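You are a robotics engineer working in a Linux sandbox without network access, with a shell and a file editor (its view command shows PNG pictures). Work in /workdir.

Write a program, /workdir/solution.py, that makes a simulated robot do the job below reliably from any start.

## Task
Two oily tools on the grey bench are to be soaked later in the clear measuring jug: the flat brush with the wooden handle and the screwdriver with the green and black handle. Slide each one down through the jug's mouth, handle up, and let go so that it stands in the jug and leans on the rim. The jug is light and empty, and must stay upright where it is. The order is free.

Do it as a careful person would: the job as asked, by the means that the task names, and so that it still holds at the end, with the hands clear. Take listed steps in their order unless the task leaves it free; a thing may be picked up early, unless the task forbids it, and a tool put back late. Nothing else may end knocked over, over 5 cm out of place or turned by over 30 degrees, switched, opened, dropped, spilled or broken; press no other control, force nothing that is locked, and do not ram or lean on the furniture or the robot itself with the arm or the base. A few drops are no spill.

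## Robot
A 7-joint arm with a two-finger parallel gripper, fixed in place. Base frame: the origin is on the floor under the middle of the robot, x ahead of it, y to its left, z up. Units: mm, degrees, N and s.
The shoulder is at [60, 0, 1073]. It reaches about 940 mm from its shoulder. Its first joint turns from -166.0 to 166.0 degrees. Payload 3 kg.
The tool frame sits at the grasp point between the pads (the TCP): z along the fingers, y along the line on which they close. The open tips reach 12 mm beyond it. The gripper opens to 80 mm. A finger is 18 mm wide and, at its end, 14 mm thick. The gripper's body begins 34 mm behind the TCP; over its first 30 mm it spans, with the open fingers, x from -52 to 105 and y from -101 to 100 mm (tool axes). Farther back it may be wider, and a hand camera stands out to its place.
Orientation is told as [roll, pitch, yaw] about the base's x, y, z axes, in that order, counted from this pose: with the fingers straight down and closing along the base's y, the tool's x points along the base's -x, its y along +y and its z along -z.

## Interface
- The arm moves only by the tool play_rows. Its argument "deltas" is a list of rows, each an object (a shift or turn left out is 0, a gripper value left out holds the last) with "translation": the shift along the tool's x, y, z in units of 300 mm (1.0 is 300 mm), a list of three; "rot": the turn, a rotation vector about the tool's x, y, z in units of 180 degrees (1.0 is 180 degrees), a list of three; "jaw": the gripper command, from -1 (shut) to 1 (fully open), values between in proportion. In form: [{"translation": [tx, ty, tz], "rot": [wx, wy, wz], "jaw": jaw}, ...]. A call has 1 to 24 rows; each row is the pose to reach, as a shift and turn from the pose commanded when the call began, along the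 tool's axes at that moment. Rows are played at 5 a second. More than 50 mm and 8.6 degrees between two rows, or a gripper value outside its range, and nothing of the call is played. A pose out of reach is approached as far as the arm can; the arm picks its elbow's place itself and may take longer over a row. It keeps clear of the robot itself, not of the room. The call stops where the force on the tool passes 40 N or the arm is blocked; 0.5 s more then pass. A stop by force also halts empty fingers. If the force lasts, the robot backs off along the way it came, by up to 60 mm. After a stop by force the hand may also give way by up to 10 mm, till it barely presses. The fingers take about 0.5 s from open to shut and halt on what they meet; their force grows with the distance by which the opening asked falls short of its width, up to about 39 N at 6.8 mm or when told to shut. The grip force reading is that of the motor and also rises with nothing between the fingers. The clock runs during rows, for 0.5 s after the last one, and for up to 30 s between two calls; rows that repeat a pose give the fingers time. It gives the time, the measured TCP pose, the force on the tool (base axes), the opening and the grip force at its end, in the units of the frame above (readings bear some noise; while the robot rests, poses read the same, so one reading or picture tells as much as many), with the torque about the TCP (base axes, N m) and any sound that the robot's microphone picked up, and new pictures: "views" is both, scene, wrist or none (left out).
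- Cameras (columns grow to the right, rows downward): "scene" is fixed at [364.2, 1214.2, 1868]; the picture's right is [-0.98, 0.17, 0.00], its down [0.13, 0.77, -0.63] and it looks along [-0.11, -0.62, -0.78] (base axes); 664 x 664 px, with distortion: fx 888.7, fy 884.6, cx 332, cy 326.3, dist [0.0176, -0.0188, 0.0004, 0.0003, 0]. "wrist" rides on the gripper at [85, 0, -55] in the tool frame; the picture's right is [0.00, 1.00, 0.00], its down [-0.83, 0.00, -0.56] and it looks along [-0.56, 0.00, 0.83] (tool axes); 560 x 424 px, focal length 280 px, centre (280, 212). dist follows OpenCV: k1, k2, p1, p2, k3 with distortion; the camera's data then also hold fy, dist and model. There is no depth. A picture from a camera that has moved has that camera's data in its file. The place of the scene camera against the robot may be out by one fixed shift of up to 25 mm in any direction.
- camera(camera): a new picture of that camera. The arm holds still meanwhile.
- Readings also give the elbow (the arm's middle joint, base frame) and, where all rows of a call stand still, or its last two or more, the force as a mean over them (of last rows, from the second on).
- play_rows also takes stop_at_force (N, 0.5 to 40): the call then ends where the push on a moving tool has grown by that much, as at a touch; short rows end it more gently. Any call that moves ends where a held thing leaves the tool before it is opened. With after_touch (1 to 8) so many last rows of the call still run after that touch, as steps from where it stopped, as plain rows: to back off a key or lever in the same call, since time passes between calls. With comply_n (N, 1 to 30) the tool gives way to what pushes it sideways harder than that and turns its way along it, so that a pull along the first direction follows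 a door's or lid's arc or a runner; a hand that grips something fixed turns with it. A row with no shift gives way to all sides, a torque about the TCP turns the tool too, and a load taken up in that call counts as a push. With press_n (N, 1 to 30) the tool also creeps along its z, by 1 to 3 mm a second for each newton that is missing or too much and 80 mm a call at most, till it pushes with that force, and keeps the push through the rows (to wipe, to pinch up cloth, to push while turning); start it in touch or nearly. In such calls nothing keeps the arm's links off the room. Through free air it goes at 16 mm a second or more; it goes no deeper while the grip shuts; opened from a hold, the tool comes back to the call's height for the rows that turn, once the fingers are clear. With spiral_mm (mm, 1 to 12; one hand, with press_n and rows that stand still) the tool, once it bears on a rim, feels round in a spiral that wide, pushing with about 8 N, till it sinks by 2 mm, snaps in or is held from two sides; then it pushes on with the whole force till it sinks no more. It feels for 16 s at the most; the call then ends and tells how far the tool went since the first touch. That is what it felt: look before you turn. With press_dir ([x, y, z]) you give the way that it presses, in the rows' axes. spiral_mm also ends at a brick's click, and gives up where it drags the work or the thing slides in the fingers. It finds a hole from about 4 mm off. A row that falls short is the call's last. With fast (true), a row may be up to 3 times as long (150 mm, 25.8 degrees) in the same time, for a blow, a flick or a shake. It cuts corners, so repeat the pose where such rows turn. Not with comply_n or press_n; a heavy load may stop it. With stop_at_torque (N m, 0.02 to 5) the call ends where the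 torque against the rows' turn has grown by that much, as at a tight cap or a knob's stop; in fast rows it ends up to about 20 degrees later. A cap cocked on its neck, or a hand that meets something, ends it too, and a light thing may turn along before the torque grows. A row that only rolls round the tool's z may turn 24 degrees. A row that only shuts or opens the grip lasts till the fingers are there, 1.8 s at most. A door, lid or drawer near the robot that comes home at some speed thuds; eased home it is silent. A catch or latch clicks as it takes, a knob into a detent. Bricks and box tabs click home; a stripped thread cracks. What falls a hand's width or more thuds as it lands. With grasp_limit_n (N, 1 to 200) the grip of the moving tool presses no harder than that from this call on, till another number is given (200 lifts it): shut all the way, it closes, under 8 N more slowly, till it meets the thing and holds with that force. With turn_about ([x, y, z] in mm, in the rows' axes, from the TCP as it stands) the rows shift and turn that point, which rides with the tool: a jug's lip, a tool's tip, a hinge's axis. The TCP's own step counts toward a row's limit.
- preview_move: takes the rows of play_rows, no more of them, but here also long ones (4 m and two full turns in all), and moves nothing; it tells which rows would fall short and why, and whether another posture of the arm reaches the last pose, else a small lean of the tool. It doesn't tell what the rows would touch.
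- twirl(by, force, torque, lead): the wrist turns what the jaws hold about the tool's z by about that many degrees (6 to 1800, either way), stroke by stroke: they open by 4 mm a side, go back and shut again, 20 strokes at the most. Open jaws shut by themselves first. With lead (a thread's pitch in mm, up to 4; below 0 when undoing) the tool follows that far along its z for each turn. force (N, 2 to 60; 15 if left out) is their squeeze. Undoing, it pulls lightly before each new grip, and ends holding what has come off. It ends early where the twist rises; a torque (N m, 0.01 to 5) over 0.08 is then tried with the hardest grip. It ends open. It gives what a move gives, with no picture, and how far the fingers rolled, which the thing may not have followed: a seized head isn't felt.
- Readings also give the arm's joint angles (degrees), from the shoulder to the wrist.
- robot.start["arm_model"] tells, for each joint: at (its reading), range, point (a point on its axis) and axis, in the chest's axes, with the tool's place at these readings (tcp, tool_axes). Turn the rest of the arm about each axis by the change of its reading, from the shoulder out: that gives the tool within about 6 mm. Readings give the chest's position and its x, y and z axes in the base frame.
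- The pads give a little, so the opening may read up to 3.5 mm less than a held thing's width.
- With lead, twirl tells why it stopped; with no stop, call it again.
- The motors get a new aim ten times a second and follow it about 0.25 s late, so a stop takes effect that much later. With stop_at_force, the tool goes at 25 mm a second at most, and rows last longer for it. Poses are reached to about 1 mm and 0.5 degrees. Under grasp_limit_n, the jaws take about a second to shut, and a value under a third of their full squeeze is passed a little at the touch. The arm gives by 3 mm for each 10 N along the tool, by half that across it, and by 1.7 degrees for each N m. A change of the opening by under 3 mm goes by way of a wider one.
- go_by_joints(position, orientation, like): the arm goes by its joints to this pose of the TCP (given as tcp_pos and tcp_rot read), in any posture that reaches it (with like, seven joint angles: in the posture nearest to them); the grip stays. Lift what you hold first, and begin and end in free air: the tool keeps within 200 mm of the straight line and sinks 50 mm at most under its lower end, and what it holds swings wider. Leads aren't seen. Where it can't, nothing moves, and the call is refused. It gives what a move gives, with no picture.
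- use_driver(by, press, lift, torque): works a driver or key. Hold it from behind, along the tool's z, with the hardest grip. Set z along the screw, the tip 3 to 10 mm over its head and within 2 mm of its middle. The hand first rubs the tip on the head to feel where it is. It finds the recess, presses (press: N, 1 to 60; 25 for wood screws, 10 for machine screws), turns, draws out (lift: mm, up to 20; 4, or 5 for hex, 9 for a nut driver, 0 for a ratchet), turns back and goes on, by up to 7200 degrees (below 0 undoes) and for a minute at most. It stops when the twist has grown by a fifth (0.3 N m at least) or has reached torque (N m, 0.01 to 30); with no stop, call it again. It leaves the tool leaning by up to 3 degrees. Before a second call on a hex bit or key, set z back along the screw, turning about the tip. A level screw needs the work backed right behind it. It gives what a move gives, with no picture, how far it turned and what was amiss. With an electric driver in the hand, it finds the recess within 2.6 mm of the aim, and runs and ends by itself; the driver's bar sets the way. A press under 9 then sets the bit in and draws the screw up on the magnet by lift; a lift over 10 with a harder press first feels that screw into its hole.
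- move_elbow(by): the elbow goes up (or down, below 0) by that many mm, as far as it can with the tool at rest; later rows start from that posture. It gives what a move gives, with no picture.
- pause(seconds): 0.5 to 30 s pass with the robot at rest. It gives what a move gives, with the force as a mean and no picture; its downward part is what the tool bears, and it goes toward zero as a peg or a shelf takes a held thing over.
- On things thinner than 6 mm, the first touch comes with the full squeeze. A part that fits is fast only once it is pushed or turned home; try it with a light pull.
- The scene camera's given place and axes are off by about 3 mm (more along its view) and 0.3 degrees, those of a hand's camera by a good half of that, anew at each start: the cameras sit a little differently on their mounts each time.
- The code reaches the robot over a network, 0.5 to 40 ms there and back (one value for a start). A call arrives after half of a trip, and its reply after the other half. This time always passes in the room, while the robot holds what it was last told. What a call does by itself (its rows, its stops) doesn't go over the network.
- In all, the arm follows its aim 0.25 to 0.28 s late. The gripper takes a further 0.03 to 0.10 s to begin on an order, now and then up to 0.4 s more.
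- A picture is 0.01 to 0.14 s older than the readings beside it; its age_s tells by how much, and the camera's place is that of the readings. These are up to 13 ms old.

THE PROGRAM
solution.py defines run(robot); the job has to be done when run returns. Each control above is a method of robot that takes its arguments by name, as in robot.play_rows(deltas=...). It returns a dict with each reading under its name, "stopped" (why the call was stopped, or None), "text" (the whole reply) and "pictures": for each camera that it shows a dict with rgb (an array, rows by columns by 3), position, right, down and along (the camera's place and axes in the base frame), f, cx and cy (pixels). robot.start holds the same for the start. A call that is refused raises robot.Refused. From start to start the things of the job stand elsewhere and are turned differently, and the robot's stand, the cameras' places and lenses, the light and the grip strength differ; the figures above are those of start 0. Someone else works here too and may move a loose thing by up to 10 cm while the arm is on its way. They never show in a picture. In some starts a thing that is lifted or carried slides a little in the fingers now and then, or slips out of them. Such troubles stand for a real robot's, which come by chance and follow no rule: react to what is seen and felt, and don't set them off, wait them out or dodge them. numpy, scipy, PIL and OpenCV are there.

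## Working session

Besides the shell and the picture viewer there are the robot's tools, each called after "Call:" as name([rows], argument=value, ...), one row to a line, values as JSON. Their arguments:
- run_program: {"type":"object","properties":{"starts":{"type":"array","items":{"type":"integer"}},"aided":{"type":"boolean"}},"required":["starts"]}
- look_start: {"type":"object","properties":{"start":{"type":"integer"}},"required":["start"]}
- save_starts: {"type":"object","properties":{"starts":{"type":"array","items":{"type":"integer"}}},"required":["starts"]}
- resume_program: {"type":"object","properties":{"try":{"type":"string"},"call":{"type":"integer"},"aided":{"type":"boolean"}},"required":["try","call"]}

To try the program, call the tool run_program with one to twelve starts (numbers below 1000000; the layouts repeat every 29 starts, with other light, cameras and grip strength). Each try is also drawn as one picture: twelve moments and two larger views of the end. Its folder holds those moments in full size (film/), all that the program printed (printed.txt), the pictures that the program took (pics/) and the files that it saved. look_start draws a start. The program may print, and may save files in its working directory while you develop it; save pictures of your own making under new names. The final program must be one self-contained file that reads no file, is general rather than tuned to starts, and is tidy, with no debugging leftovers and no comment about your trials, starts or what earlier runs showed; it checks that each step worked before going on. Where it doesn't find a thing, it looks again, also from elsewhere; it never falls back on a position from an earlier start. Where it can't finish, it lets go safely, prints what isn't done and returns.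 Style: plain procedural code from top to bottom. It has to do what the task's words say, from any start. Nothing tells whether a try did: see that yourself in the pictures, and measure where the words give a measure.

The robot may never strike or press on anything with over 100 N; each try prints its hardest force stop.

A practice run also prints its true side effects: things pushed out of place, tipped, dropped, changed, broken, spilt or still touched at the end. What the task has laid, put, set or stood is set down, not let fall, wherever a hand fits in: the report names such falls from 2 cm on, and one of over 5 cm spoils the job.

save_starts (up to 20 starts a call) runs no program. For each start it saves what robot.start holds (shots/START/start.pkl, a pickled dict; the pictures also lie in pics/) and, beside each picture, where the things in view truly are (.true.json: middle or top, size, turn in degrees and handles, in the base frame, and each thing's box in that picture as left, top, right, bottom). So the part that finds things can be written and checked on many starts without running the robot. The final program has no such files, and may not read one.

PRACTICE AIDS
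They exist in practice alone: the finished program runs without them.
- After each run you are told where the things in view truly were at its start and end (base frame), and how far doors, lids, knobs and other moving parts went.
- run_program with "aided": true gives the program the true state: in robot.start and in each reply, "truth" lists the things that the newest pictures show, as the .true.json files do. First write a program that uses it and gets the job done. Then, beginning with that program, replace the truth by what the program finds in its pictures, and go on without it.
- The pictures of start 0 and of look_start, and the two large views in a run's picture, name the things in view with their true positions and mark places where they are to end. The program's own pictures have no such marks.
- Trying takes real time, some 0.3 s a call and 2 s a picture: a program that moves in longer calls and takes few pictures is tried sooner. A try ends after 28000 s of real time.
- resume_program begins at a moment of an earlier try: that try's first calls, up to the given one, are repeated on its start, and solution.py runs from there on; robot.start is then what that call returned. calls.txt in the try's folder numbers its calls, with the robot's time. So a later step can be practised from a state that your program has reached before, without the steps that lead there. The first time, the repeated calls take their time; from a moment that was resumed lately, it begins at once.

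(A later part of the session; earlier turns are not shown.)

```bash
cd /workdir && cat src/60_steps.py dev.py build.sh ed.py
```

```text
# ---------------------------------------------------------------- the steps of the job

def search_spots():
    return [distance * direction(heading) for distance, heading in
            ((520, 20), (520, -20), (520, 60), (800, 10), (800, 45), (800, -25), (520, -60))]


def scene_guess(job, tool):
    view = prepare(job["robot"].camera(camera="scene")["pictures"]["scene"])
    pose, match = find_lying([view], tool, (450, 150), 900)
    return [balance_point(tool, pose)] if match > 0.4 else []


def locate_jug(job):
    """Find the jug with the hand camera, first where it is expected."""
    if job["jug"] is None:
        guess, clarity = find_jug([prepare(job["robot"].start["pictures"]["scene"])], (450, 150), 800, 1.6)
        spots = [place_of(guess)] * (clarity > 0.2) + [np.mean(list(job["last seen"].values()) or [500 * X], axis=0)]
    else:
        spots = [place_of(job["jug"])]
    spots += search_spots()
    for _ in range(12):
        if not spots:
            break
        spot = spots.pop(0)
        views = survey(job, spot)
        jug, clarity = find_jug(views, spot, 330, 1.0)
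        if clarity > 0.18 and length_of((place_of(jug) - spot)[:2]) < 130:
            if job["holding"] and length_of(place_of(jug) - place_of(job["jug"])) < 10:
                jug[:3, :3] = job["jug"][:3, :3]
            update_jug(job, jug)
            return views
        if clarity > 0.14:
            spots.insert(0, place_of(jug))
    raise Trouble("the jug was not found")


def update_jug(job, jug):
    for name, pose in job["standing"].items():
        job["standing"][name] = shift(place_of(jug) - place_of(job["jug"])) @ pose
    job["jug"] = jug
    unmap_known_things(job)


def locate_tool(job, tool):
    """Find a tool on the bench with the hand camera: where it was last seen, then elsewhere."""
    name = tool["name"]
    spots = [job["last seen"][name]] if name in job["last seen"] else []
    elsewhere = None
    for _ in range(12):
        if not spots:
            if elsewhere is not None:
                break
            spots = elsewhere = scene_guess(job, tool) + search_spots()
        spot = spots.pop(0)
        views = survey(job, spot)
        pose, match = find_lying(views, tool, spot, 350)
        if match > 0.5:
            job["lying"][name], job["last seen"][name] = pose, balance_point(tool, pose)
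            unmap_known_things(job)
            if length_of((job["last seen"][name] - spot)[:2]) < 130:
                return
            spots.insert(0, job["last seen"][name])
    raise Trouble(f"the {name} was not found")


def take_hold(job, tool, grip, joints):
    """Come down on a lying tool, looking again on the way, and shut the fingers on it."""
    name, along = tool["name"], grip[0, 3]
    pose, width = job["lying"][name], width_at(tool, along)
    travel(job, joints)
    set_jaws(job, width + FINGER_PLAY)
    slide_to(job, shift(LOW_HOVER * Z) @ pose @ grip, touch=8)
    seen, match = fit_lying([wrist_view(job)], tool, pose)
    if match < 0.45 or gap_between(tool, seen, pose) > 12:
        raise Trouble(f"the {name} no longer lies where it lay")
    slide(job, seen @ grip, 5, touch=4)
    if job["hand"][2, 3] > (seen @ grip)[2, 3] + 3:
        raise Trouble(f"the fingers did not get down around the {name}")
    set_jaws(job, 0)
    if not 2 * section_at(tool, along + np.array([-8, 8]))[:, 2].min() - 4 < job["opening"] < width + 5:
        set_jaws(job, width + FINGER_PLAY)
        raise Trouble(f"the fingers did not get hold of the {name}")
    job["holding"], job["held"], job["picked from"] = tool, np.linalg.inv(grip), job["lying"].pop(name)


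def open_fingers(job):
    job["holding"] = None
    set_jaws(job, job["opening"] + FINGER_PLAY - 2)


def drag(job, tool, plan):
    take_hold(job, tool, plan["grip"], plan["joints"])
    job["last seen"][tool["name"]] = balance_point(tool, plan["goal"])
    rise(job, 3)
    slide(job, shift(3 * Z) @ plan["goal"] @ plan["grip"], 8, touch=10)
    slide(job, shift(-3 * Z) @ job["hand"], 1.5, touch=3)
    open_fingers(job)
    rise(job, HIGH_HOVER)


def pick_up(job, tool):
    """Lift a tool by its handle's end; where that cannot be reached, draw the tool to a better place first."""
    for _ in range(4):
        locate_tool(job, tool)
        grips, merits = useful_grips(job, tool)
        opening = width_at(tool, tool["hold_at"]) + FINGER_PLAY
        score, above = rate_grips(job, obstacles(job, but=tool), job["lying"][tool["name"]] @ grips, opening)
        best = np.argmax(score + merits)
        if np.isfinite(score[best]):
            take_hold(job, tool, grips[best], above[best])
            job["held as seen"], match = fit_held(wrist_view(job), tool, job["hand"], job["held"])
            if match < 0.5 or gap_between(tool, job["held as seen"], job["held"]) > 20:
                open_fingers(job)
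                raise Trouble(f"the {tool['name']} is not held by its handle's end")
            rise(job, HIGH_HOVER, 10)
            return
        plan = plan_drag(job, tool, grips, merits)
        if plan is None:
            break
        drag(job, tool, plan)
    raise Trouble(f"the handle of the {tool['name']} cannot be reached")


def check_hold(job, view):
    """See how the tool sits in the fingers now, compared with the last look; gives how far its ends have moved."""
    tool, before = job["holding"], job["held as seen"]
    seen, match = fit_held(view, tool, job["hand"], before)
    if match < 0.4:
        raise Trouble(f"the {tool['name']} does not show in the fingers as it should")
    gap = gap_between(tool, seen, before)
    if gap > 4:
        job["held"], job["held as seen"] = seen @ np.linalg.inv(before) @ job["held"], seen
    return gap


def lower_into_jug(job, tool, plan):
    """Slide the held tool down through the mouth till it touches the floor; tells whether all went to plan."""
    near = shift(-LAST_STRETCH * plan["pose"][:3, 0]) @ plan["pose"]
    trail = []
    for share in (1.4, 1.0, 0.5, 0.0):
        trail.append(job["hand"])
        arrived = slide(job, shift(share * plan["way"]) @ near @ np.linalg.inv(job["held"]), 10,
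                        touch=3 if share < 1 else None)
        if not arrived or (share < 1.4 and check_hold(job, wrist_view(job)) > 12):
            break
    else:
        trail.append(job["hand"])
        slide(job, plan["pose"] @ shift(8 * X) @ np.linalg.inv(job["held"]), 1.0, touch=2)
        if abs(tip_of(tool, job["hand"] @ job["held"])[2] - tip_of(tool, plan["pose"])[2]) < 10:
            return True
    for hand in trail[:0:-1]:
        slide(job, hand, 10)
    return False


def stand_in_jug(job, tool):
    """Carry the held tool to the jug, slide it in and let go."""
    for _ in range(4):
        check_hold(job, wrist_view(job))
        locate_jug(job)
        for _ in range(3):
            plan = plan_insertion(job, obstacles(job), tool, job["held"], placements(job, tool), 0.015)
            if plan is None:
                raise Trouble(f"the {tool['name']} cannot go into the jug as it is held")
            travel(job, plan["joints"])
            if check_hold(job, wrist_view(job)) < 8:
                break
        if lower_into_jug(job, tool, plan):
            job["standing"][tool["name"]] = job["hand"] @ job["held"]
            open_fingers(job)
            slide(job, job["hand"] @ shift(-50 * Z), 6)
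            rise(job, 70)
            return
    raise Trouble(f"the {tool['name']} did not go into the jug")


def review_jug(job):
    """Look at the jug and note which tools stand in it."""
    views = locate_jug(job)
    job["standing"] = {}
    for tool in TOOLS:
        pose, match = find_standing(views, tool, job["jug"])
        tip = tip_of(tool, pose) - place_of(job["jug"])
        if match > 0.4 and length_of(tip[:2]) < INSIDE_AT_RIM and tip[2] < 30 and -pose[2, 0] > 0.7:
            job["standing"][tool["name"]] = pose
            job["lying"].pop(tool["name"], None)
    unmap_known_things(job)


def let_go_safely(job):
    """Lay a tool that is still held back where it came from, and raise the hand."""
    tool = job["holding"]
    if tool:
        hand = job["picked from"] @ np.linalg.inv(job["held"])
        joints, ease = postures_for(job["arm"], (shift(HIGH_HOVER * Z) @ hand)[None])
        travel(job, joints[0])
        slide(job, shift(-2 * Z) @ hand, 5, touch=3)
        open_fingers(job)
    if job["hand"][2, 3] < BENCH + HIGH_HOVER:
        rise(job, HIGH_HOVER)


def begin(robot):
    job = {"robot": robot, "arm": read_arm(robot.start), "clutter": np.zeros((0, 3)), "bench": np.zeros((0, 3)),
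           "jug": None, "lying": {}, "standing": {}, "last seen": {}, "holding": None}
    note(job, robot.start)
    wrist = robot.start["pictures"]["wrist"]
    eye = shift(wrist["position"])
    eye[:3, :3] = Rotation.from_matrix(np.column_stack([wrist["right"], wrist["down"], wrist["along"]])).as_matrix()
    job["eye"] = np.linalg.inv(job["hand"]) @ eye
    scene = prepare(robot.start["pictures"]["scene"])
    for tool in TOOLS:
        pose, match = find_lying([scene], tool, (450, 150), 900)
        if match > 0.4:
            job["last seen"][tool["name"]] = balance_point(tool, pose)
    return job


def run(robot):
    job = begin(robot)
    for _ in range(10):
        try:
            let_go_safely(job)
            review_jug(job)
            waiting = [tool for tool in TOOLS if tool["name"] not in job["standing"]]
            if not waiting:
                print("Both tools stand in the jug.")
                return
            pick_up(job, waiting[0])
            stand_in_jug(job, waiting[0])
        except Trouble as trouble:
            print(f"Trouble: {trouble}.")


# ================= development wrapper =================
import pickle as _pk, time as _tm, traceback as _tb
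_L=open('dev.txt','w'); _D={'views':[], 'truth':None,'t':0,'jobs':[]}
_N={'screwdriver':'cross screwdriver','brush':'chip brush'}
def _log(*a): print('%5.1f'%_D['t'],*a,file=_L,flush=True)
def _r(v,n=0): return np.round(v,n).tolist() if n else np.round(v).astype(int).tolist()
def _ends(tool):
    t=(_D['truth'] or {}).get(_N[tool['name']])
    if not t: return None
    c=np.array(t['centre']); d=c-np.array(t['handles'][0]); d/=length_of(d)
    if t['tilt']==0: d=direction(t['yaw'])
    return c,d
def _err(tool,pose):
    e=_ends(tool)
    if e is None or pose is None: return ''
    c,d=e; m=moved(pose,[tool['length']/2*X])[0]
    return 'err mid %s dir %s'%(_r(pose[:3,:3].T@(m-c),1),_r(np.degrees(pose[:3,:3].T@(-d))[1:],1))
class _Robot:
    def __init__(s,r): s._r=r; s.start=r.start; s.Refused=r.Refused; s._see(r.start); s.n=0
    def _see(s,x):
        if x.get('truth'):
            new={t['name']:t for t in x['truth']}
            for k in ('cross screwdriver','chip brush','measuring jug'):
                o=_D.setdefault('last',{}).get(k)
                if k in new:
                    if k=='measuring jug' and o and (length_of(np.array(o['centre'])-new[k]['centre'])>1.5 or o['tilt']!=new[k]['tilt']): _log('   JUG MOVED',o['centre'],new[k]['centre'],o['yaw'],new[k]['yaw'],new[k]['tilt'])
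                    _D['last'][k]=new[k]
            _D['truth']=new
        _D['t']=x.get('time',_D['t'])
    def __getattr__(s,name):
        def call(**k):
            try: x=getattr(s._r,name)(**k)
            except s.Refused as e: _log('   REFUSED',name,str(e)[:150]); raise
            s._see(x); s.n+=1
            if x.get('stopped'): _log('   stop',s.n,name,x['stopped'][:110],x.get('force'))
            if name=='go_by_joints' and np.abs(np.array(k['like'])-x['joint angles']).max()>12: _log('   posture off',_r(k['like']),_r(x['joint angles']))
            return x
        return call
def _wrap(name,after=None,before=None):
    if name not in globals(): return
    f=globals()[name]
    def g(*a,**k):
        if before: before(*a,**k)
        t=_tm.process_time(); r=f(*a,**k)
        if after: after(r,_tm.process_time()-t,*a,**k)
        return r
    globals()[name]=g
def _keep(r,t,job):
    _D['views'].append(dict(pic={k:r[k] for k in ('rgb','position','right','down','along','f','cx','cy')},hand=job['hand'],opening=job['opening'],truth=_D['truth'],t=_D['t'],holding=job['holding'] and job['holding']['name'],held=job.get('held'),jug=job['jug']))
_wrap('wrist_view',_keep)
def _jug(r,t,views,*a):
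    j=(_D['truth'] or {}).get('measuring jug'); e=''
    if j: e='err %s %d'%(_r((place_of(r[0])-np.array(j['centre'])+14.5*direction(j['yaw']))[:2],1),(heading_of(r[0][:3,0])-j['yaw']+180)%360-180)
    _log(' jug v%d n%d %.2f'%(len(_D['views']),len(views),r[1]),_r(place_of(r[0])[:2]),_r(heading_of(r[0][:3,0])),e)
_wrap('find_jug',_jug)
_wrap('find_lying',lambda r,t,v,tool,*a:_log(' lying',tool['name'],'%.2f'%r[1],None if r[0] is None else (_r(place_of(r[0])[:2]),_r(heading_of(r[0][:3,0]))),_err(tool,r[0])))
_wrap('fit_lying',lambda r,t,v,tool,p:len(v)==1 and 'dist' not in v[0] and _log(' hover v%d'%len(_D['views']),'%.2f'%r[1],'gap %.1f'%gap_between(tool,r[0],p),_err(tool,r[0])))
_wrap('fit_held',lambda r,t,v,tool,h,p:_log(' held v%d'%len(_D['views']),'%.2f'%r[1],'gap %.1f'%gap_between(tool,r[0],p),'tilt %.1f'%np.degrees(np.arcsin(r[0][2,0])),_r(place_of(np.linalg.inv(r[0])),1),_err(tool,h@r[0])))
def _st(r,t,v,tool,jug):
    if r[1]>0.2:
        tip=tip_of(tool,r[0])-place_of(jug); _log(' standing',tool['name'],'%.2f'%r[1],'tip',_r(tip),'lean %.0f to %.0f'%(np.degrees(np.arccos(-r[0][2,0])),heading_of(-r[0][:3,0])),_err(tool,r[0]),'t%.1f'%t)
_wrap('find_standing',_st)
def _pi(r,t,job,tree,tool,held,o,sloth=0):
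    if sloth:
        _log(' plan',len(o[0]),r and ('tip',_r(tip_of(tool,r['pose'])-place_of(job['jug'])),'lean %.0f to %.0f'%(np.degrees(np.arccos(-r['pose'][2,0])),heading_of(-r['pose'][:3,0])),'hand tilt %.0f'%np.degrees(np.arccos(-(r['pose']@np.linalg.inv(held))[2,2])),*['%s %.1f'%(k,r[k]) for k in ('score','merit','room','ease') if k in r]),'t%.1f'%t)
_wrap('plan_insertion',_pi)
def _snap(job): _D['jobs'].append({k:(dict(v) if isinstance(v,dict) else v) for k,v in job.items() if k!='robot'})
_wrap('useful_grips',lambda r,t,job,tool:(_snap(job),_log(' grips',_r(r[1][::2],1),'t%.1f'%t)))
_wrap('plan_drag',lambda r,t,job,tool,*a:_log(' DRAG',r and (_r(place_of(r['goal'])[:2]),_r(heading_of(r['goal'][:3,0])),'%.1f'%r['score']),'t%.1f'%t))
_wrap('take_hold',lambda r,t,job,*a:_log(' holding w',job['opening']),lambda job,tool,grip,*a:_log('take',tool['name'],_r(place_of(grip),1),'z',_r(grip[:3,2],2),'D' if grip[0,0]>0 else 'U'))
_wrap('survey',lambda r,t,job,spot:_log('survey',_r(spot[:2]),'v%d'%len(_D['views']),'t%.1f'%t))
_wrap('open_fingers',None,lambda job:_log('open; tip',_r(tip_of(job['holding'],job['hand']@job['held'])-place_of(job['jug']),1)))
def _sl(r,t,job,goal,*a,**k):
    e=length_of(place_of(goal)-place_of(job['hand']))
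    if e>2.5: _log('   slide short %.1f'%e,_r(job['joints']))
_wrap('slide',_sl)
_print=print
def print(*a,**k):
    if not k: _log('PRINT',*a)
    _print(*a,**k)
_run=run
def run(robot):
    t=_tm.process_time()
    try: (globals().get('experiment') or _run)(_Robot(robot))
    except Exception: _log(_tb.format_exc()); raise
    finally:
        _log('cpu %.0f'%(_tm.process_time()-t)); _pk.dump({'views':_D['views'],'jobs':_D['jobs']},open('dev.pkl','wb'))
#!/bin/bash
cd /workdir; cat src/*.py > sol.py; cat sol.py dev.py $1 > solution.py; python3 -m py_compile solution.py
def sub(f,a,b):
    f='/workdir/src/'+f; s=open(f).read(); assert a in s,(f,a[:60]); open(f,'w').write(s.replace(a,b))
def cut(f,a,b,new):
    f='/workdir/src/'+f; s=open(f).read(); i=s.index(a); j=s.index(b,i) if b else len(s); open(f,'w').write(s[:i]+new+s[j:])
```

```bash
cd /workdir && ls runs | tail -20; for s in 2 5; do echo "== $s"; cut -c1-170 runs/012_start$s/dev.txt; done
```

```text
003_start0
004_start0
005_start0
009_start18
009_start21
009_start3
009_start9
010_start0
011_start0
012_start1
012_start2
012_start4
012_start5
012_start8
012_start9
== 2
  0.0  lying screwdriver 0.89 ([406, 59], -76) err mid [5.5, -0.7, -2.3] dir [-0.3, -3.5]
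  0.0  lying brush 0.95 ([550, 798], -125) err mid [-1.5, 5.8, 0.5] dir [0.8, 0.0]
  0.0  jug v0 n1 0.34 [292, 420] 40 err [1.5, -8.1] -1
 10.2 survey [292, 420] v4 t3.8
 10.2  jug v4 n4 0.32 [289, 427] 45 err [-1.5, -1.1] 4
 23.7 survey [423, -11] v8 t3.6
 23.7  lying screwdriver 0.80 ([402, 67], -76) err mid [-3.0, -1.8, -2.8] dir [-0.3, -3.5]
 23.7  grips [32.8, 31.4, 26.4, 22.4, 25.4, 14.0] t2.2
 23.7 take screwdriver [26.0, 0.0, 0.0] z [0.69, -0.0, -0.73] D
 37.5  hover v9 0.79 gap 4.4 err mid [-0.0, 1.2, -2.6] dir [-0.4, -3.5]
 41.4  holding w 32.5
 41.4  held v10 0.92 gap 7.6 tilt 41.4 [27.6, 0.0, 6.5] err mid [-0.9, 1.9, -5.2] dir [1.3, -1.5]
 44.7    stop 26 play_rows stopped in row 14: the held thing left the tool; the commanded pose is now the measured one [-0.4, 0.4, -0.3]
 44.7 PRINT Trouble: the screwdriver slipped out of the fingers.
 56.2    slide short 2.5 [64, -13, 6, 136, -25, 63, -68]
 56.2 survey [289, 427] v14 t4.1
 56.2  jug v14 n4 0.36 [292, 428] 35 err [1.5, -0.1] -6
 70.3 survey [425, -6] v18 t4.4
 70.3  lying screwdriver 0.80 ([402, 81], -74) err mid [-0.8, -1.4, -2.7] dir [0.3, -3.5]
 70.3  grips [32.8, 31.2, 27.1, 22.5, 25.5, 14.3] t2.4
 70.3 take screwdriver [26.0, 0.0, 0.0] z [0.69, -0.0, -0.73] D
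 84.3  hover v19 0.78 gap 2.4 err mid [-0.3, 0.8, -2.7] dir [0.4, -3.5]
 88.4  holding w 32.5
 88.4  held v20 0.91 gap 4.6 tilt 41.5 [26.8, 0.0, 3.7] err mid [-1.1, 1.2, -5.0] dir [1.2, -1.7]
 91.9  held v21 0.93 gap 0.2 tilt 41.5 [26.9, 0.0, 3.7] err mid [-1.4, 1.4, -5.2] dir [0.8, -1.4]
 98.8 survey [292, 428] v23 t0.2
 98.8  jug v23 n2 0.24 [293, 428] -55 err [2.5, -0.1] -96
 98.8  plan 480 ('tip', [21, -21, 5], 'lean 25 to 135', 'hand tilt 22', 'score 32.6', 'merit 13.2', 'room 5.1', 'ease 34.3') t0.4
102.5  held v24 0.90 gap 3.1 tilt 40.3 [26.9, 0.0, 6.2] err mid [-1.6, 1.6, -5.7] dir [0.8, -1.3]
106.1  held v25 0.90 gap 3.1 tilt 40.2 [26.9, 0.0, 6.1] err mid [-1.9, 1.3, -5.3] dir [1.2, -0.2]
110.4  held v26 0.90 gap 3.4 tilt 40.2 [26.8, 0.0, 6.4] err mid [-1.9, 1.6, -4.9] dir [1.5, -0.1]
114.6  held v27 0.90 gap 3.3 tilt 40.3 [26.8, 0.0, 6.4] err mid [-1.6, 1.2, -6.0] dir [0.8, -1.4]
118.0    stop 69 play_rows stopped in row 14: the force on the tool changed by as much as was asked; the commanded pose now lies on the r [-1.2, -1.1, 0.1]
118.0    slide short 8.9 [64, 8, 0, 139, 41, 32, -106]
118.0 open; tip [20.9, -20.8, 5.9]
133.1 survey [293, 428] v31 t3.9
133.1  jug v31 n4 0.31 [292, 428] 35 err [1.5, -0.1] -6
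133.1  standing screwdriver 0.91 tip [29, -28, 0] lean 30 to 134 err mid [1.9, 2.9, -7.5] dir [0.6, -5.8] t0.3
147.1 survey [481, 700] v35 t3.7
147.1  lying brush 0.96 ([548, 805], -126) err mid [-5.9, -0.5, 0.5] dir [0.5, 0.0]
147.1  grips [27.5, 23.0, 17.2, 8.9] t1.1
147.1  DRAG ([533, 564], 144, '52.0') t0.4
147.1 take brush [154.0, 0.0, 5.0] z [0.0, -0.0, -1.0] D
163.0  hover v36 0.93 gap 67.5 err mid [-3.0, 0.6, 0.5] dir [1.0, 0.0]
163.0 PRINT Trouble: the brush no longer lies where it lay.
174.7 survey [292, 428] v40 t4.3
174.7  jug v40 n4 0.34 [290, 426] 35 err [-0.5, -2.1] -6
174.7  standing screwdriver 0.92 tip [29, -29, 1] lean 30 to 134 err mid [1.5, -0.1, -7.0] dir [0.3, -5.5] t0.3
190.4 survey [478, 707] v44 t4.6
190.4  lying brush 0.96 ([567, 769], -119) err mid [-6.6, 0.0, 0.5] dir [0.3, 0.0]
190.4  grips [27.5, 23.0, 17.1, 8.8] t1.3
190.4  DRAG ([382, 683], -29, '53.3') t0.5
190.4 take brush [140.0, 0.0, 5.0] z [0.0, -0.0, -1.0] D
205.8  hover v45 0.91 gap 3.5 err mid [-3.3, 0.7, 0.5] dir [0.5, 0.0]
210.0  holding w 50.3
217.2 open; tip [284.6, 151.4, 8.5]
229.3 survey [487, 625] v49 t4.4
229.3  lying brush 0.95 ([381, 684], -28) err mid [-3.1, 1.1, 0.5] dir [-0.4, 0.0]
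229.3  grips [27.5, 23.1, 17.1, 8.8] t1.2
229.3 take brush [30.0, 0.0, 8.0] z [0.64, -0.0, -0.77] D
242.3  hover v50 0.95 gap 1.0 err mid [-2.5, 1.8, 0.5] dir [-0.2, 0.0]
246.2  holding w 30.0
246.2  held v51 0.96 gap 7.1 tilt 42.3 [26.2, 0.0, 6.3] err mid [-0.6, 2.2, -1.1] dir [1.3, -2.4]
249.3    stop 147 play_rows stopped in row 13: the held thing left the tool; the commanded pose is now the measured one [-0.9, -0.4, -1.3]
249.3 PRINT Trouble: the brush slipped out of the fingers.
261.3 survey [290, 426] v55 t4.4
261.3  jug v55 n4 0.34 [292, 427] 45 err [1.5, -1.1] 4
261.3  standing screwdriver 0.90 tip [28, -29, 1] lean 30 to 133 err mid [1.7, 1.6, -6.6] dir [0.3, -5.7] t0.4
275.8 survey [486, 626] v59 t4.9
275.8  lying brush 0.95 ([373, 682], -27) err mid [-3.3, 0.9, 0.5] dir [-0.3, 0.0]
275.8  grips [27.4, 23.0, 16.8, 9.0] t1.2
275.8 take brush [30.0, 0.0, 8.0] z [0.64, -0.0, -0.77] D
289.3  hover v60 0.95 gap 1.1 err mid [-2.2, 0.8, 0.5] dir [-0.2, 0.0]
293.5  holding w 30.1
293.5  held v61 0.96 gap 7.5 tilt 42.7 [27.6, 0.0, 6.4] err mid [-0.1, 1.8, -1.5] dir [1.7, -2.7]
295.8    stop 175 play_rows stopped in row 9: the held thing left the tool; the commanded pose is now the measured one [0.2, -0.4, 1.1]
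295.8 PRINT Trouble: the brush slipped out of the fingers.
307.4 survey [292, 427] v65 t4.2
307.4  jug v65 n4 0.34 [292, 427] 45 err [1.5, -1.1] 4
307.4  standing screwdriver 0.90 tip [29, -29, 1] lean 30 to 134 err mid [1.7, 1.9, -6.7] dir [0.5, -5.6] t0.3
321.3    slide short 3.0 [60, 20, 0, 98, -26, 52, -106]
321.3 survey [481, 626] v69 t4.5
321.3  lying brush 0.95 ([373, 685], -29) err mid [-3.4, 1.3, 0.5] dir [-0.5, 0.0]
321.3  grips [27.6, 23.2, 16.9, 9.0] t1.3
321.3 take brush [30.0, 0.0, 8.0] z [0.64, -0.0, -0.77] D
334.4  hover v70 0.95 gap 1.0 err mid [-2.5, 1.1, 0.5] dir [-0.4, 0.0]
338.6  holding w 30.3
338.6  held v71 0.96 gap 6.0 tilt 42.4 [28.3, -0.0, 5.6] err mid [-0.5, 0.9, -0.9] dir [0.4, -2.2]
342.3  held v72 0.96 gap 3.2 tilt 43.6 [27.3, -0.0, 4.9] err mid [-0.8, 0.9, -2.1] dir [0.8, -3.5]
347.1 survey [292, 427] v74 t0.3
347.1  jug v74 n2 0.20 [292, 427] 35 err [1.5, -1.1] -6
347.1  plan 60 ('tip', [-5, -3, 6], 'lean 15 to -150', 'hand tilt 35', 'score 27.6', 'merit 5.8', 'room 12.0', 'ease 49.3') t0.1
353.7  held v75 0.91 gap 12.8 tilt 46.3 [27.5, -0.0, 5.5] err mid [-0.4, -0.2, -2.0] dir [-0.2, -3.4]
353.7  plan 60 ('tip', [-5, -3, 6], 'lean 15 to -150', 'hand tilt 31', 'score 27.9', 'merit 5.8', 'room 12.0', 'ease 46.9') t0.1
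355.9  held v76 0.92 gap 1.8 tilt 46.9 [26.9, -0.0, 5.3] err mid [-0.7, 0.8, -2.2] dir [0.9, -3.8]
359.3  held v77 0.90 gap 9.0 tilt 48.9 [26.5, 0.0, 5.8] err mid [-1.0, -0.2, -0.9] dir [-0.5, -2.2]
363.3  held v78 0.92 gap 0.3 tilt 48.9 [26.6, 0.0, 5.6] err mid [-0.9, -0.5, -1.2] dir [-0.3, -3.0]
367.3  held v79 0.90 gap 3.0 tilt 50.2 [25.7, -0.0, 4.3] err mid [0.2, 0.0, -1.5] dir [0.0, -3.1]
370.4    stop 222 play_rows stopped in row 12: the force on the tool changed by as much as was asked; the commanded pose now lies on the r [0.6, 1.0, 0.1]
370.4    slide short 9.9 [54, 9, 6, 129, 14, 68, -158]
370.4 open; tip [-5.1, -4.1, 7.7]
386.6 survey [292, 427] v83 t4.0
386.6  jug v83 n4 0.30 [292, 428] 35 err [1.5, -0.1] -6
386.6  standing screwdriver 0.91 tip [29, -29, 1] lean 30 to 133 err mid [2.0, 2.2, -6.5] dir [0.9, -5.0] t0.3
386.6  standing brush 0.96 tip [14, -2, 10] lean 26 to -154 err mid [-4.1, -0.7, 1.7] dir [-0.0, 0.7] t0.3
386.6 PRINT Both tools stand in the jug.
386.6 cpu 95
== 5
  0.0  lying screwdriver 0.86 ([610, -49], -176) err mid [-3.6, 10.5, -2.9] dir [-0.4, -3.5]
  0.0  lying brush 0.94 ([579, 755], -141) err mid [-3.1, 1.8, 0.5] dir [0.5, 0.0]
  0.0  jug v0 n1 0.35 [330, 360] -90 err [-1.5, -6.9] 2
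  7.8    slide short 2.6 [35, -13, 5, 134, 16, 79, 33]
  9.3 survey [330, 360] v4 t3.6
  9.3  jug v4 n4 0.37 [333, 368] -90 err [1.5, 1.1] 2
 22.9 survey [538, -53] v8 t4.1
 22.9  lying screwdriver 0.83 ([608, -39], -177) err mid [-2.3, 0.3, -2.8] dir [-0.5, -3.5]
 22.9  grips [32.8, 31.4, 26.0, 22.4, 25.3, 14.0] t2.4
 22.9  DRAG ([495, 63], -117, '57.0') t1.3
 22.9 take screwdriver [83.5, -1.6, 7.4] z [0.06, 0.21, -0.98] D
 38.3  hover v9 0.89 gap 2.7 err mid [-4.0, -0.9, -2.9] dir [-1.0, -3.5]
 41.0    stop 23 play_rows stopped in row 11: the force on the tool changed by as much as was asked; the commanded pose now lies on the r [-0.6, -0.7, 1.2]
 41.0    slide short 2.5 [6, 28, -11, 139, -30, 13, 22]
 42.3  holding w 28.0
 48.8 open; tip [70.6, -484.6, 6.9]
 61.7 survey [463, -1] v13 t3.8
 61.7  lying screwdriver 0.82 ([494, 64], -116) err mid [-3.7, 0.8, -2.9] dir [-0.6, -3.5]
 61.7  grips [32.8, 31.2, 26.0, 22.4, 25.2, 14.0] t2.1
 61.7 take screwdriver [26.0, 0.0, 0.0] z [0.69, -0.0, -0.73] D
 74.3  hover v14 0.82 gap 1.2 err mid [-2.8, 0.0, -2.8] dir [-0.6, -3.5]
 78.2  holding w 32.6
 78.2  held v15 0.92 gap 5.3 tilt 41.7 [25.8, 0.0, 4.4] err mid [-3.3, -1.2, -4.5] dir [-1.2, -1.8]
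 81.6  held v16 0.92 gap 1.6 tilt 41.0 [26.4, 0.0, 4.9] err mid [-4.0, -1.4, -4.7] dir [-1.6, -2.1]
 87.7 survey [333, 368] v18 t0.3
 87.7  jug v18 n2 0.31 [333, 369] -90 err [1.5, 2.1] 2
 87.7  plan 480 ('tip', [-26, -15, 5], 'lean 25 to 30', 'hand tilt 22', 'score 32.8', 'merit 13.2', 'room 5.3', 'ease 22.7') t0.3
 91.4  held v19 0.89 gap 3.2 tilt 40.0 [26.4, 0.0, 6.8] err mid [-3.6, -1.1, -5.2] dir [-1.5, -1.0]
 94.9  held v20 0.90 gap 4.0 tilt 39.6 [26.7, 0.0, 6.9] err mid [-3.8, -0.6, -4.6] dir [-0.4, -0.2]
 99.1  held v21 0.90 gap 1.3 tilt 40.1 [26.5, 0.0, 6.6] err mid [-4.2, -1.3, -4.3] dir [-0.6, -0.3]
103.3  held v22 0.90 gap 0.5 tilt 39.4 [26.6, 0.0, 7.3] err mid [-3.7, -1.1, -4.7] dir [-0.8, 0.1]
105.4    stop 63 play_rows stopped in row 7: the force on the tool changed by as much as was asked; the commanded pose now lies on the ro [0.1, -0.9, 0.7]
105.4    slide short 14.3 [42, 6, 4, 146, -56, 8, 70]
105.4 open; tip [-22.9, -13.4, 10.6]
118.3    slide short 4.6 [35, -22, 1, 143, 24, 71, 55]
119.9 survey [333, 369] v26 t4.1
119.9  jug v26 n4 0.37 [333, 367] -90 err [1.5, 0.1] 2
119.9  standing screwdriver 0.90 tip [-34, -21, 2] lean 29 to 32 err mid [-0.2, -0.2, -7.6] dir [-0.5, -4.8] t0.3
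130.3    slide short 3.0 [63, 31, -12, 81, 32, 62, 99]
131.8    slide short 4.8 [60, 23, -13, 94, 33, 60, 93]
133.6    slide short 3.0 [54, 34, -13, 75, 33, 69, 92]
133.6 survey [485, 680] v30 t3.9
133.6  lying brush 0.95 ([579, 756], -142) err mid [-4.2, 0.8, 0.5] dir [0.2, 0.0]
133.6  grips [28.7, 24.3, 21.4, 19.6, 17.9, 15.9, 13.9] t1.4
133.6  DRAG ([537, 549], 128, '54.6') t0.5
133.6 take brush [140.0, 0.0, 5.0] z [0.0, -0.0, -1.0] D
146.5  hover v31 0.94 gap 2.4 err mid [-6.2, 0.0, 0.5] dir [-0.1, 0.0]
150.6  holding w 50.3
157.4    stop 94 play_rows stopped in row 3: the force on the tool changed by as much as was asked; the commanded pose now lies on the ro [-0.7, 0.2, 0.5]
157.4    slide short 3.0 [67, 68, -13, 60, 15, 54, 105]
157.4 open; tip [67.1, 354.9, 11.6]
169.5 survey [462, 643] v35 t3.9
169.5  lying brush 0.96 ([537, 550], 128) err mid [-5.1, -0.1, 0.5] dir [0.4, 0.0]
169.5  grips [28.7, 24.3, 21.4, 19.6, 17.9, 15.9, 13.9] t1.5
169.5 take brush [30.0, 0.0, 8.0] z [0.64, -0.0, -0.77] D
182.1  hover v36 0.95 gap 1.0 err mid [-4.1, -0.1, 0.5] dir [0.4, 0.0]
186.0  holding w 30.4
186.0  held v37 0.96 gap 4.2 tilt 41.8 [29.2, -0.0, 6.1] err mid [-3.3, 0.5, 0.1] dir [0.4, -2.0]
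188.6    stop 114 play_rows stopped in row 11: the held thing left the tool; the commanded pose is now the measured one [0.4, 0.4, 1.1]
188.6 PRINT Trouble: the brush slipped out of the fingers.
196.6    slide short 2.7 [39, -6, 9, 126, 19, 77, 40]
198.3    slide short 3.0 [35, -12, 5, 132, 16, 79, 33]
199.9    slide short 2.8 [32, -2, 3, 121, 14, 81, 31]
199.9 survey [333, 367] v41 t4.3
199.9  jug v41 n4 0.35 [334, 368] -90 err [2.5, 1.1] 2
199.9  standing screwdriver 0.90 tip [-35, -20, 3] lean 29 to 30 err mid [-2.2, -0.8, -7.0] dir [-1.0, -5.1] t0.2
214.7 survey [461, 644] v45 t4.5
214.7  lying brush 0.96 ([540, 546], 128) err mid [-5.4, -0.3, 0.5] dir [0.2, 0.0]
214.7  grips [28.7, 24.3, 21.5, 19.7, 18.0, 15.7, 14.0] t1.7
214.7 take brush [30.0, 0.0, 8.0] z [0.64, -0.0, -0.77] D
228.2    slide short 4.2 [39, 57, 6, 78, 46, 52, 63]
228.2 PRINT Trouble: the hand did not get to where it should.
230.1    slide short 3.4 [39, 43, 6, 83, 43, 58, 69]
239.2 survey [334, 368] v49 t4.9
239.2  jug v49 n4 0.34 [334, 368] -95 err [2.5, 1.1] -3
239.2  standing screwdriver 0.90 tip [-34, -22, 3] lean 29 to 32 err mid [-1.9, -0.1, -7.1] dir [-0.4, -4.9] t0.3
254.8    slide short 2.5 [44, 42, -1, 59, 24, 87, 69]
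254.8 survey [465, 640] v53 t4.8
254.8  lying brush 0.96 ([539, 545], 128) err mid [-5.3, -0.5, 0.5] dir [-0.0, 0.0]
254.8  grips [28.8, 24.3, 21.4, 19.6, 17.9, 15.9, 14.2] t1.5
254.8 take brush [30.0, 0.0, 8.0] z [0.64, -0.0, -0.77] D
268.1    slide short 2.6 [39, 56, 6, 79, 46, 52, 63]
268.1  hover v54 0.96 gap 1.4 err mid [-3.9, -0.3, 0.5] dir [0.1, 0.0]
272.1  holding w 30.3
272.1  held v55 0.96 gap 4.9 tilt 41.6 [29.0, -0.0, 4.0] err mid [-3.6, -0.7, 0.6] dir [-0.7, -1.7]
275.5  held v56 0.96 gap 3.5 tilt 42.7 [28.1, -0.0, 3.7] err mid [-2.1, -0.9, -0.9] dir [-0.8, -2.6]
280.2 survey [334, 368] v58 t0.3
280.2  jug v58 n2 0.28 [333, 367] -95 err [1.5, 0.1] -3
280.2  plan 66 ('tip', [-3, 5, 6], 'lean 15 to 120', 'hand tilt 35', 'score 28.8', 'merit 7.0', 'room 12.0', 'ease 27.7') t0.1
287.1  held v59 0.94 gap 6.5 tilt 43.6 [27.9, -0.0, 3.8] err mid [-2.3, -0.6, -2.0] dir [-0.5, -3.8]
290.4    slide short 2.6 [48, -15, 6, 139, 42, 50, -91]
290.4  held v60 0.94 gap 0.9 tilt 43.9 [27.6, -0.0, 3.5] err mid [-1.5, -0.8, -2.8] dir [0.0, -5.1]
294.3    slide short 3.5 [49, -9, 5, 142, 48, 43, -101]
294.3  held v61 0.94 gap 3.0 tilt 42.4 [28.3, -0.0, 4.7] err mid [-2.3, -0.6, -1.1] dir [-0.2, -2.8]
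298.4  held v62 0.93 gap 0.4 tilt 43.6 [27.7, -0.0, 4.1] err mid [-1.5, -0.5, -1.9] dir [-0.2, -3.4]
301.5    stop 182 play_rows stopped in row 13: the force on the tool changed by as much as was asked; the commanded pose now lies on the r [0.1, 0.6, 1.1]
301.5    slide short 9.2 [49, 1, 5, 144, 59, 35, -116]
301.5 open; tip [-4.0, 8.1, 6.0]
316.6    slide short 2.7 [69, -20, -6, 144, -30, 62, -72]
316.6 survey [333, 367] v66 t4.9
316.6  jug v66 n4 0.31 [333, 369] -90 err [1.5, 2.1] 2
316.6  standing screwdriver 0.91 tip [-35, -22, 2] lean 30 to 30 err mid [-1.0, -1.9, -7.6] dir [-0.8, -5.3] t0.3
316.6  standing brush 0.96 tip [1, -1, 11] lean 21 to 120 err mid [-5.3, 0.3, 0.6] dir [-0.6, 0.3] t0.3
316.6 PRINT Both tools stand in the jug.
316.6 cpu 79
```

```bash
cd /workdir && cat vv.py t_ov.py; nproc; free -g
```

```text
import sys,pickle,cv2,numpy as np
from dv import stack
D=pickle.load(open(sys.argv[1]+'/dev.pkl','rb')); nc=int(sys.argv[2]); sc=float(sys.argv[3]); ims=[]
for k in map(int,sys.argv[4:]):
    im=cv2.resize(D['views'][k-1]['pic']['rgb'][:,:,::-1].copy(),None,fx=sc,fy=sc,interpolation=cv2.INTER_AREA); cv2.putText(im,'v%d'%k,(5,15),0,0.5,(0,255,255),1); ims.append(im)
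cv2.imwrite('v/a.png',stack(ims,nc))
import sys,pickle
from sol import *
from dv import stack
D=pickle.load(open(sys.argv[1]+'/dev.pkl','rb')); tool=TOOLS[int(sys.argv[2])]; ims=[]
N={'screwdriver':'cross screwdriver','brush':'chip brush'}
for k in map(int,sys.argv[3:]):
    d=D['views'][k-1]; v=prepare(d['pic'],d['hand'],d['opening']); t=d['truth'][N[tool['name']]]
    if d['holding']:
        h,m=fit_held(v,tool,d['hand'],d['held']); print(k,'held %.2f'%m,np.degrees(np.arcsin(h[2,0])).round(1),place_of(np.linalg.inv(h)).round(1))
        val,m=fit_tool([v],tool,lambda a,b:d['hand']@shift(a*Y)@turn(Z,b)@h,(0,0),(2,2)); p=d['hand']@shift(val[0]*Y)@turn(Z,val[1])@h
    else:
        c=np.array(t['centre'])+direction(t['yaw'])*(tool['balance']-tool['length']/2); tp=lying_pose(tool,c[0],c[1],t['yaw'])
        p,m=fit_lying([v],tool,tp); print(k,'%.2f'%m,place_of(np.linalg.inv(tp)@p).round(1),turn_between(tp,p).round(1))
    im=cv2.resize(d['pic']['rgb'][:,:,::-1],None,fx=2,fy=2,interpolation=cv2.INTER_CUBIC); im=np.clip(im.astype(int)*1.5,0,255).astype(np.uint8)
    dr=draw_tool(v,tool,p,np.zeros(2),(424,560),2); dr=cv2.resize(dr,None,fx=2,fy=2)
    cs,_=cv2.findContours((dr>0.5).astype(np.uint8),cv2.RETR_LIST,cv2.CHAIN_APPROX_NONE); cv2.drawContours(im,cs,-1,(0,0,255),1)
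    for q in project(v,moved(p,tool_points(tool,5,24))).reshape(-1,24,2):
        for e in (q[q[:,0].argmin()],q[q[:,0].argmax()]): cv2.circle(im,tuple(int(a) for a in e*2+1),1,(0,255,255),-1)
    ims.append(im[:,380:740])
cv2.imwrite('v/a.png',stack(ims,5))
2
               total        used        free      shared  buff/cache   available
Mem:               3           0           3           0           0           3
Swap:              0           0           0
```

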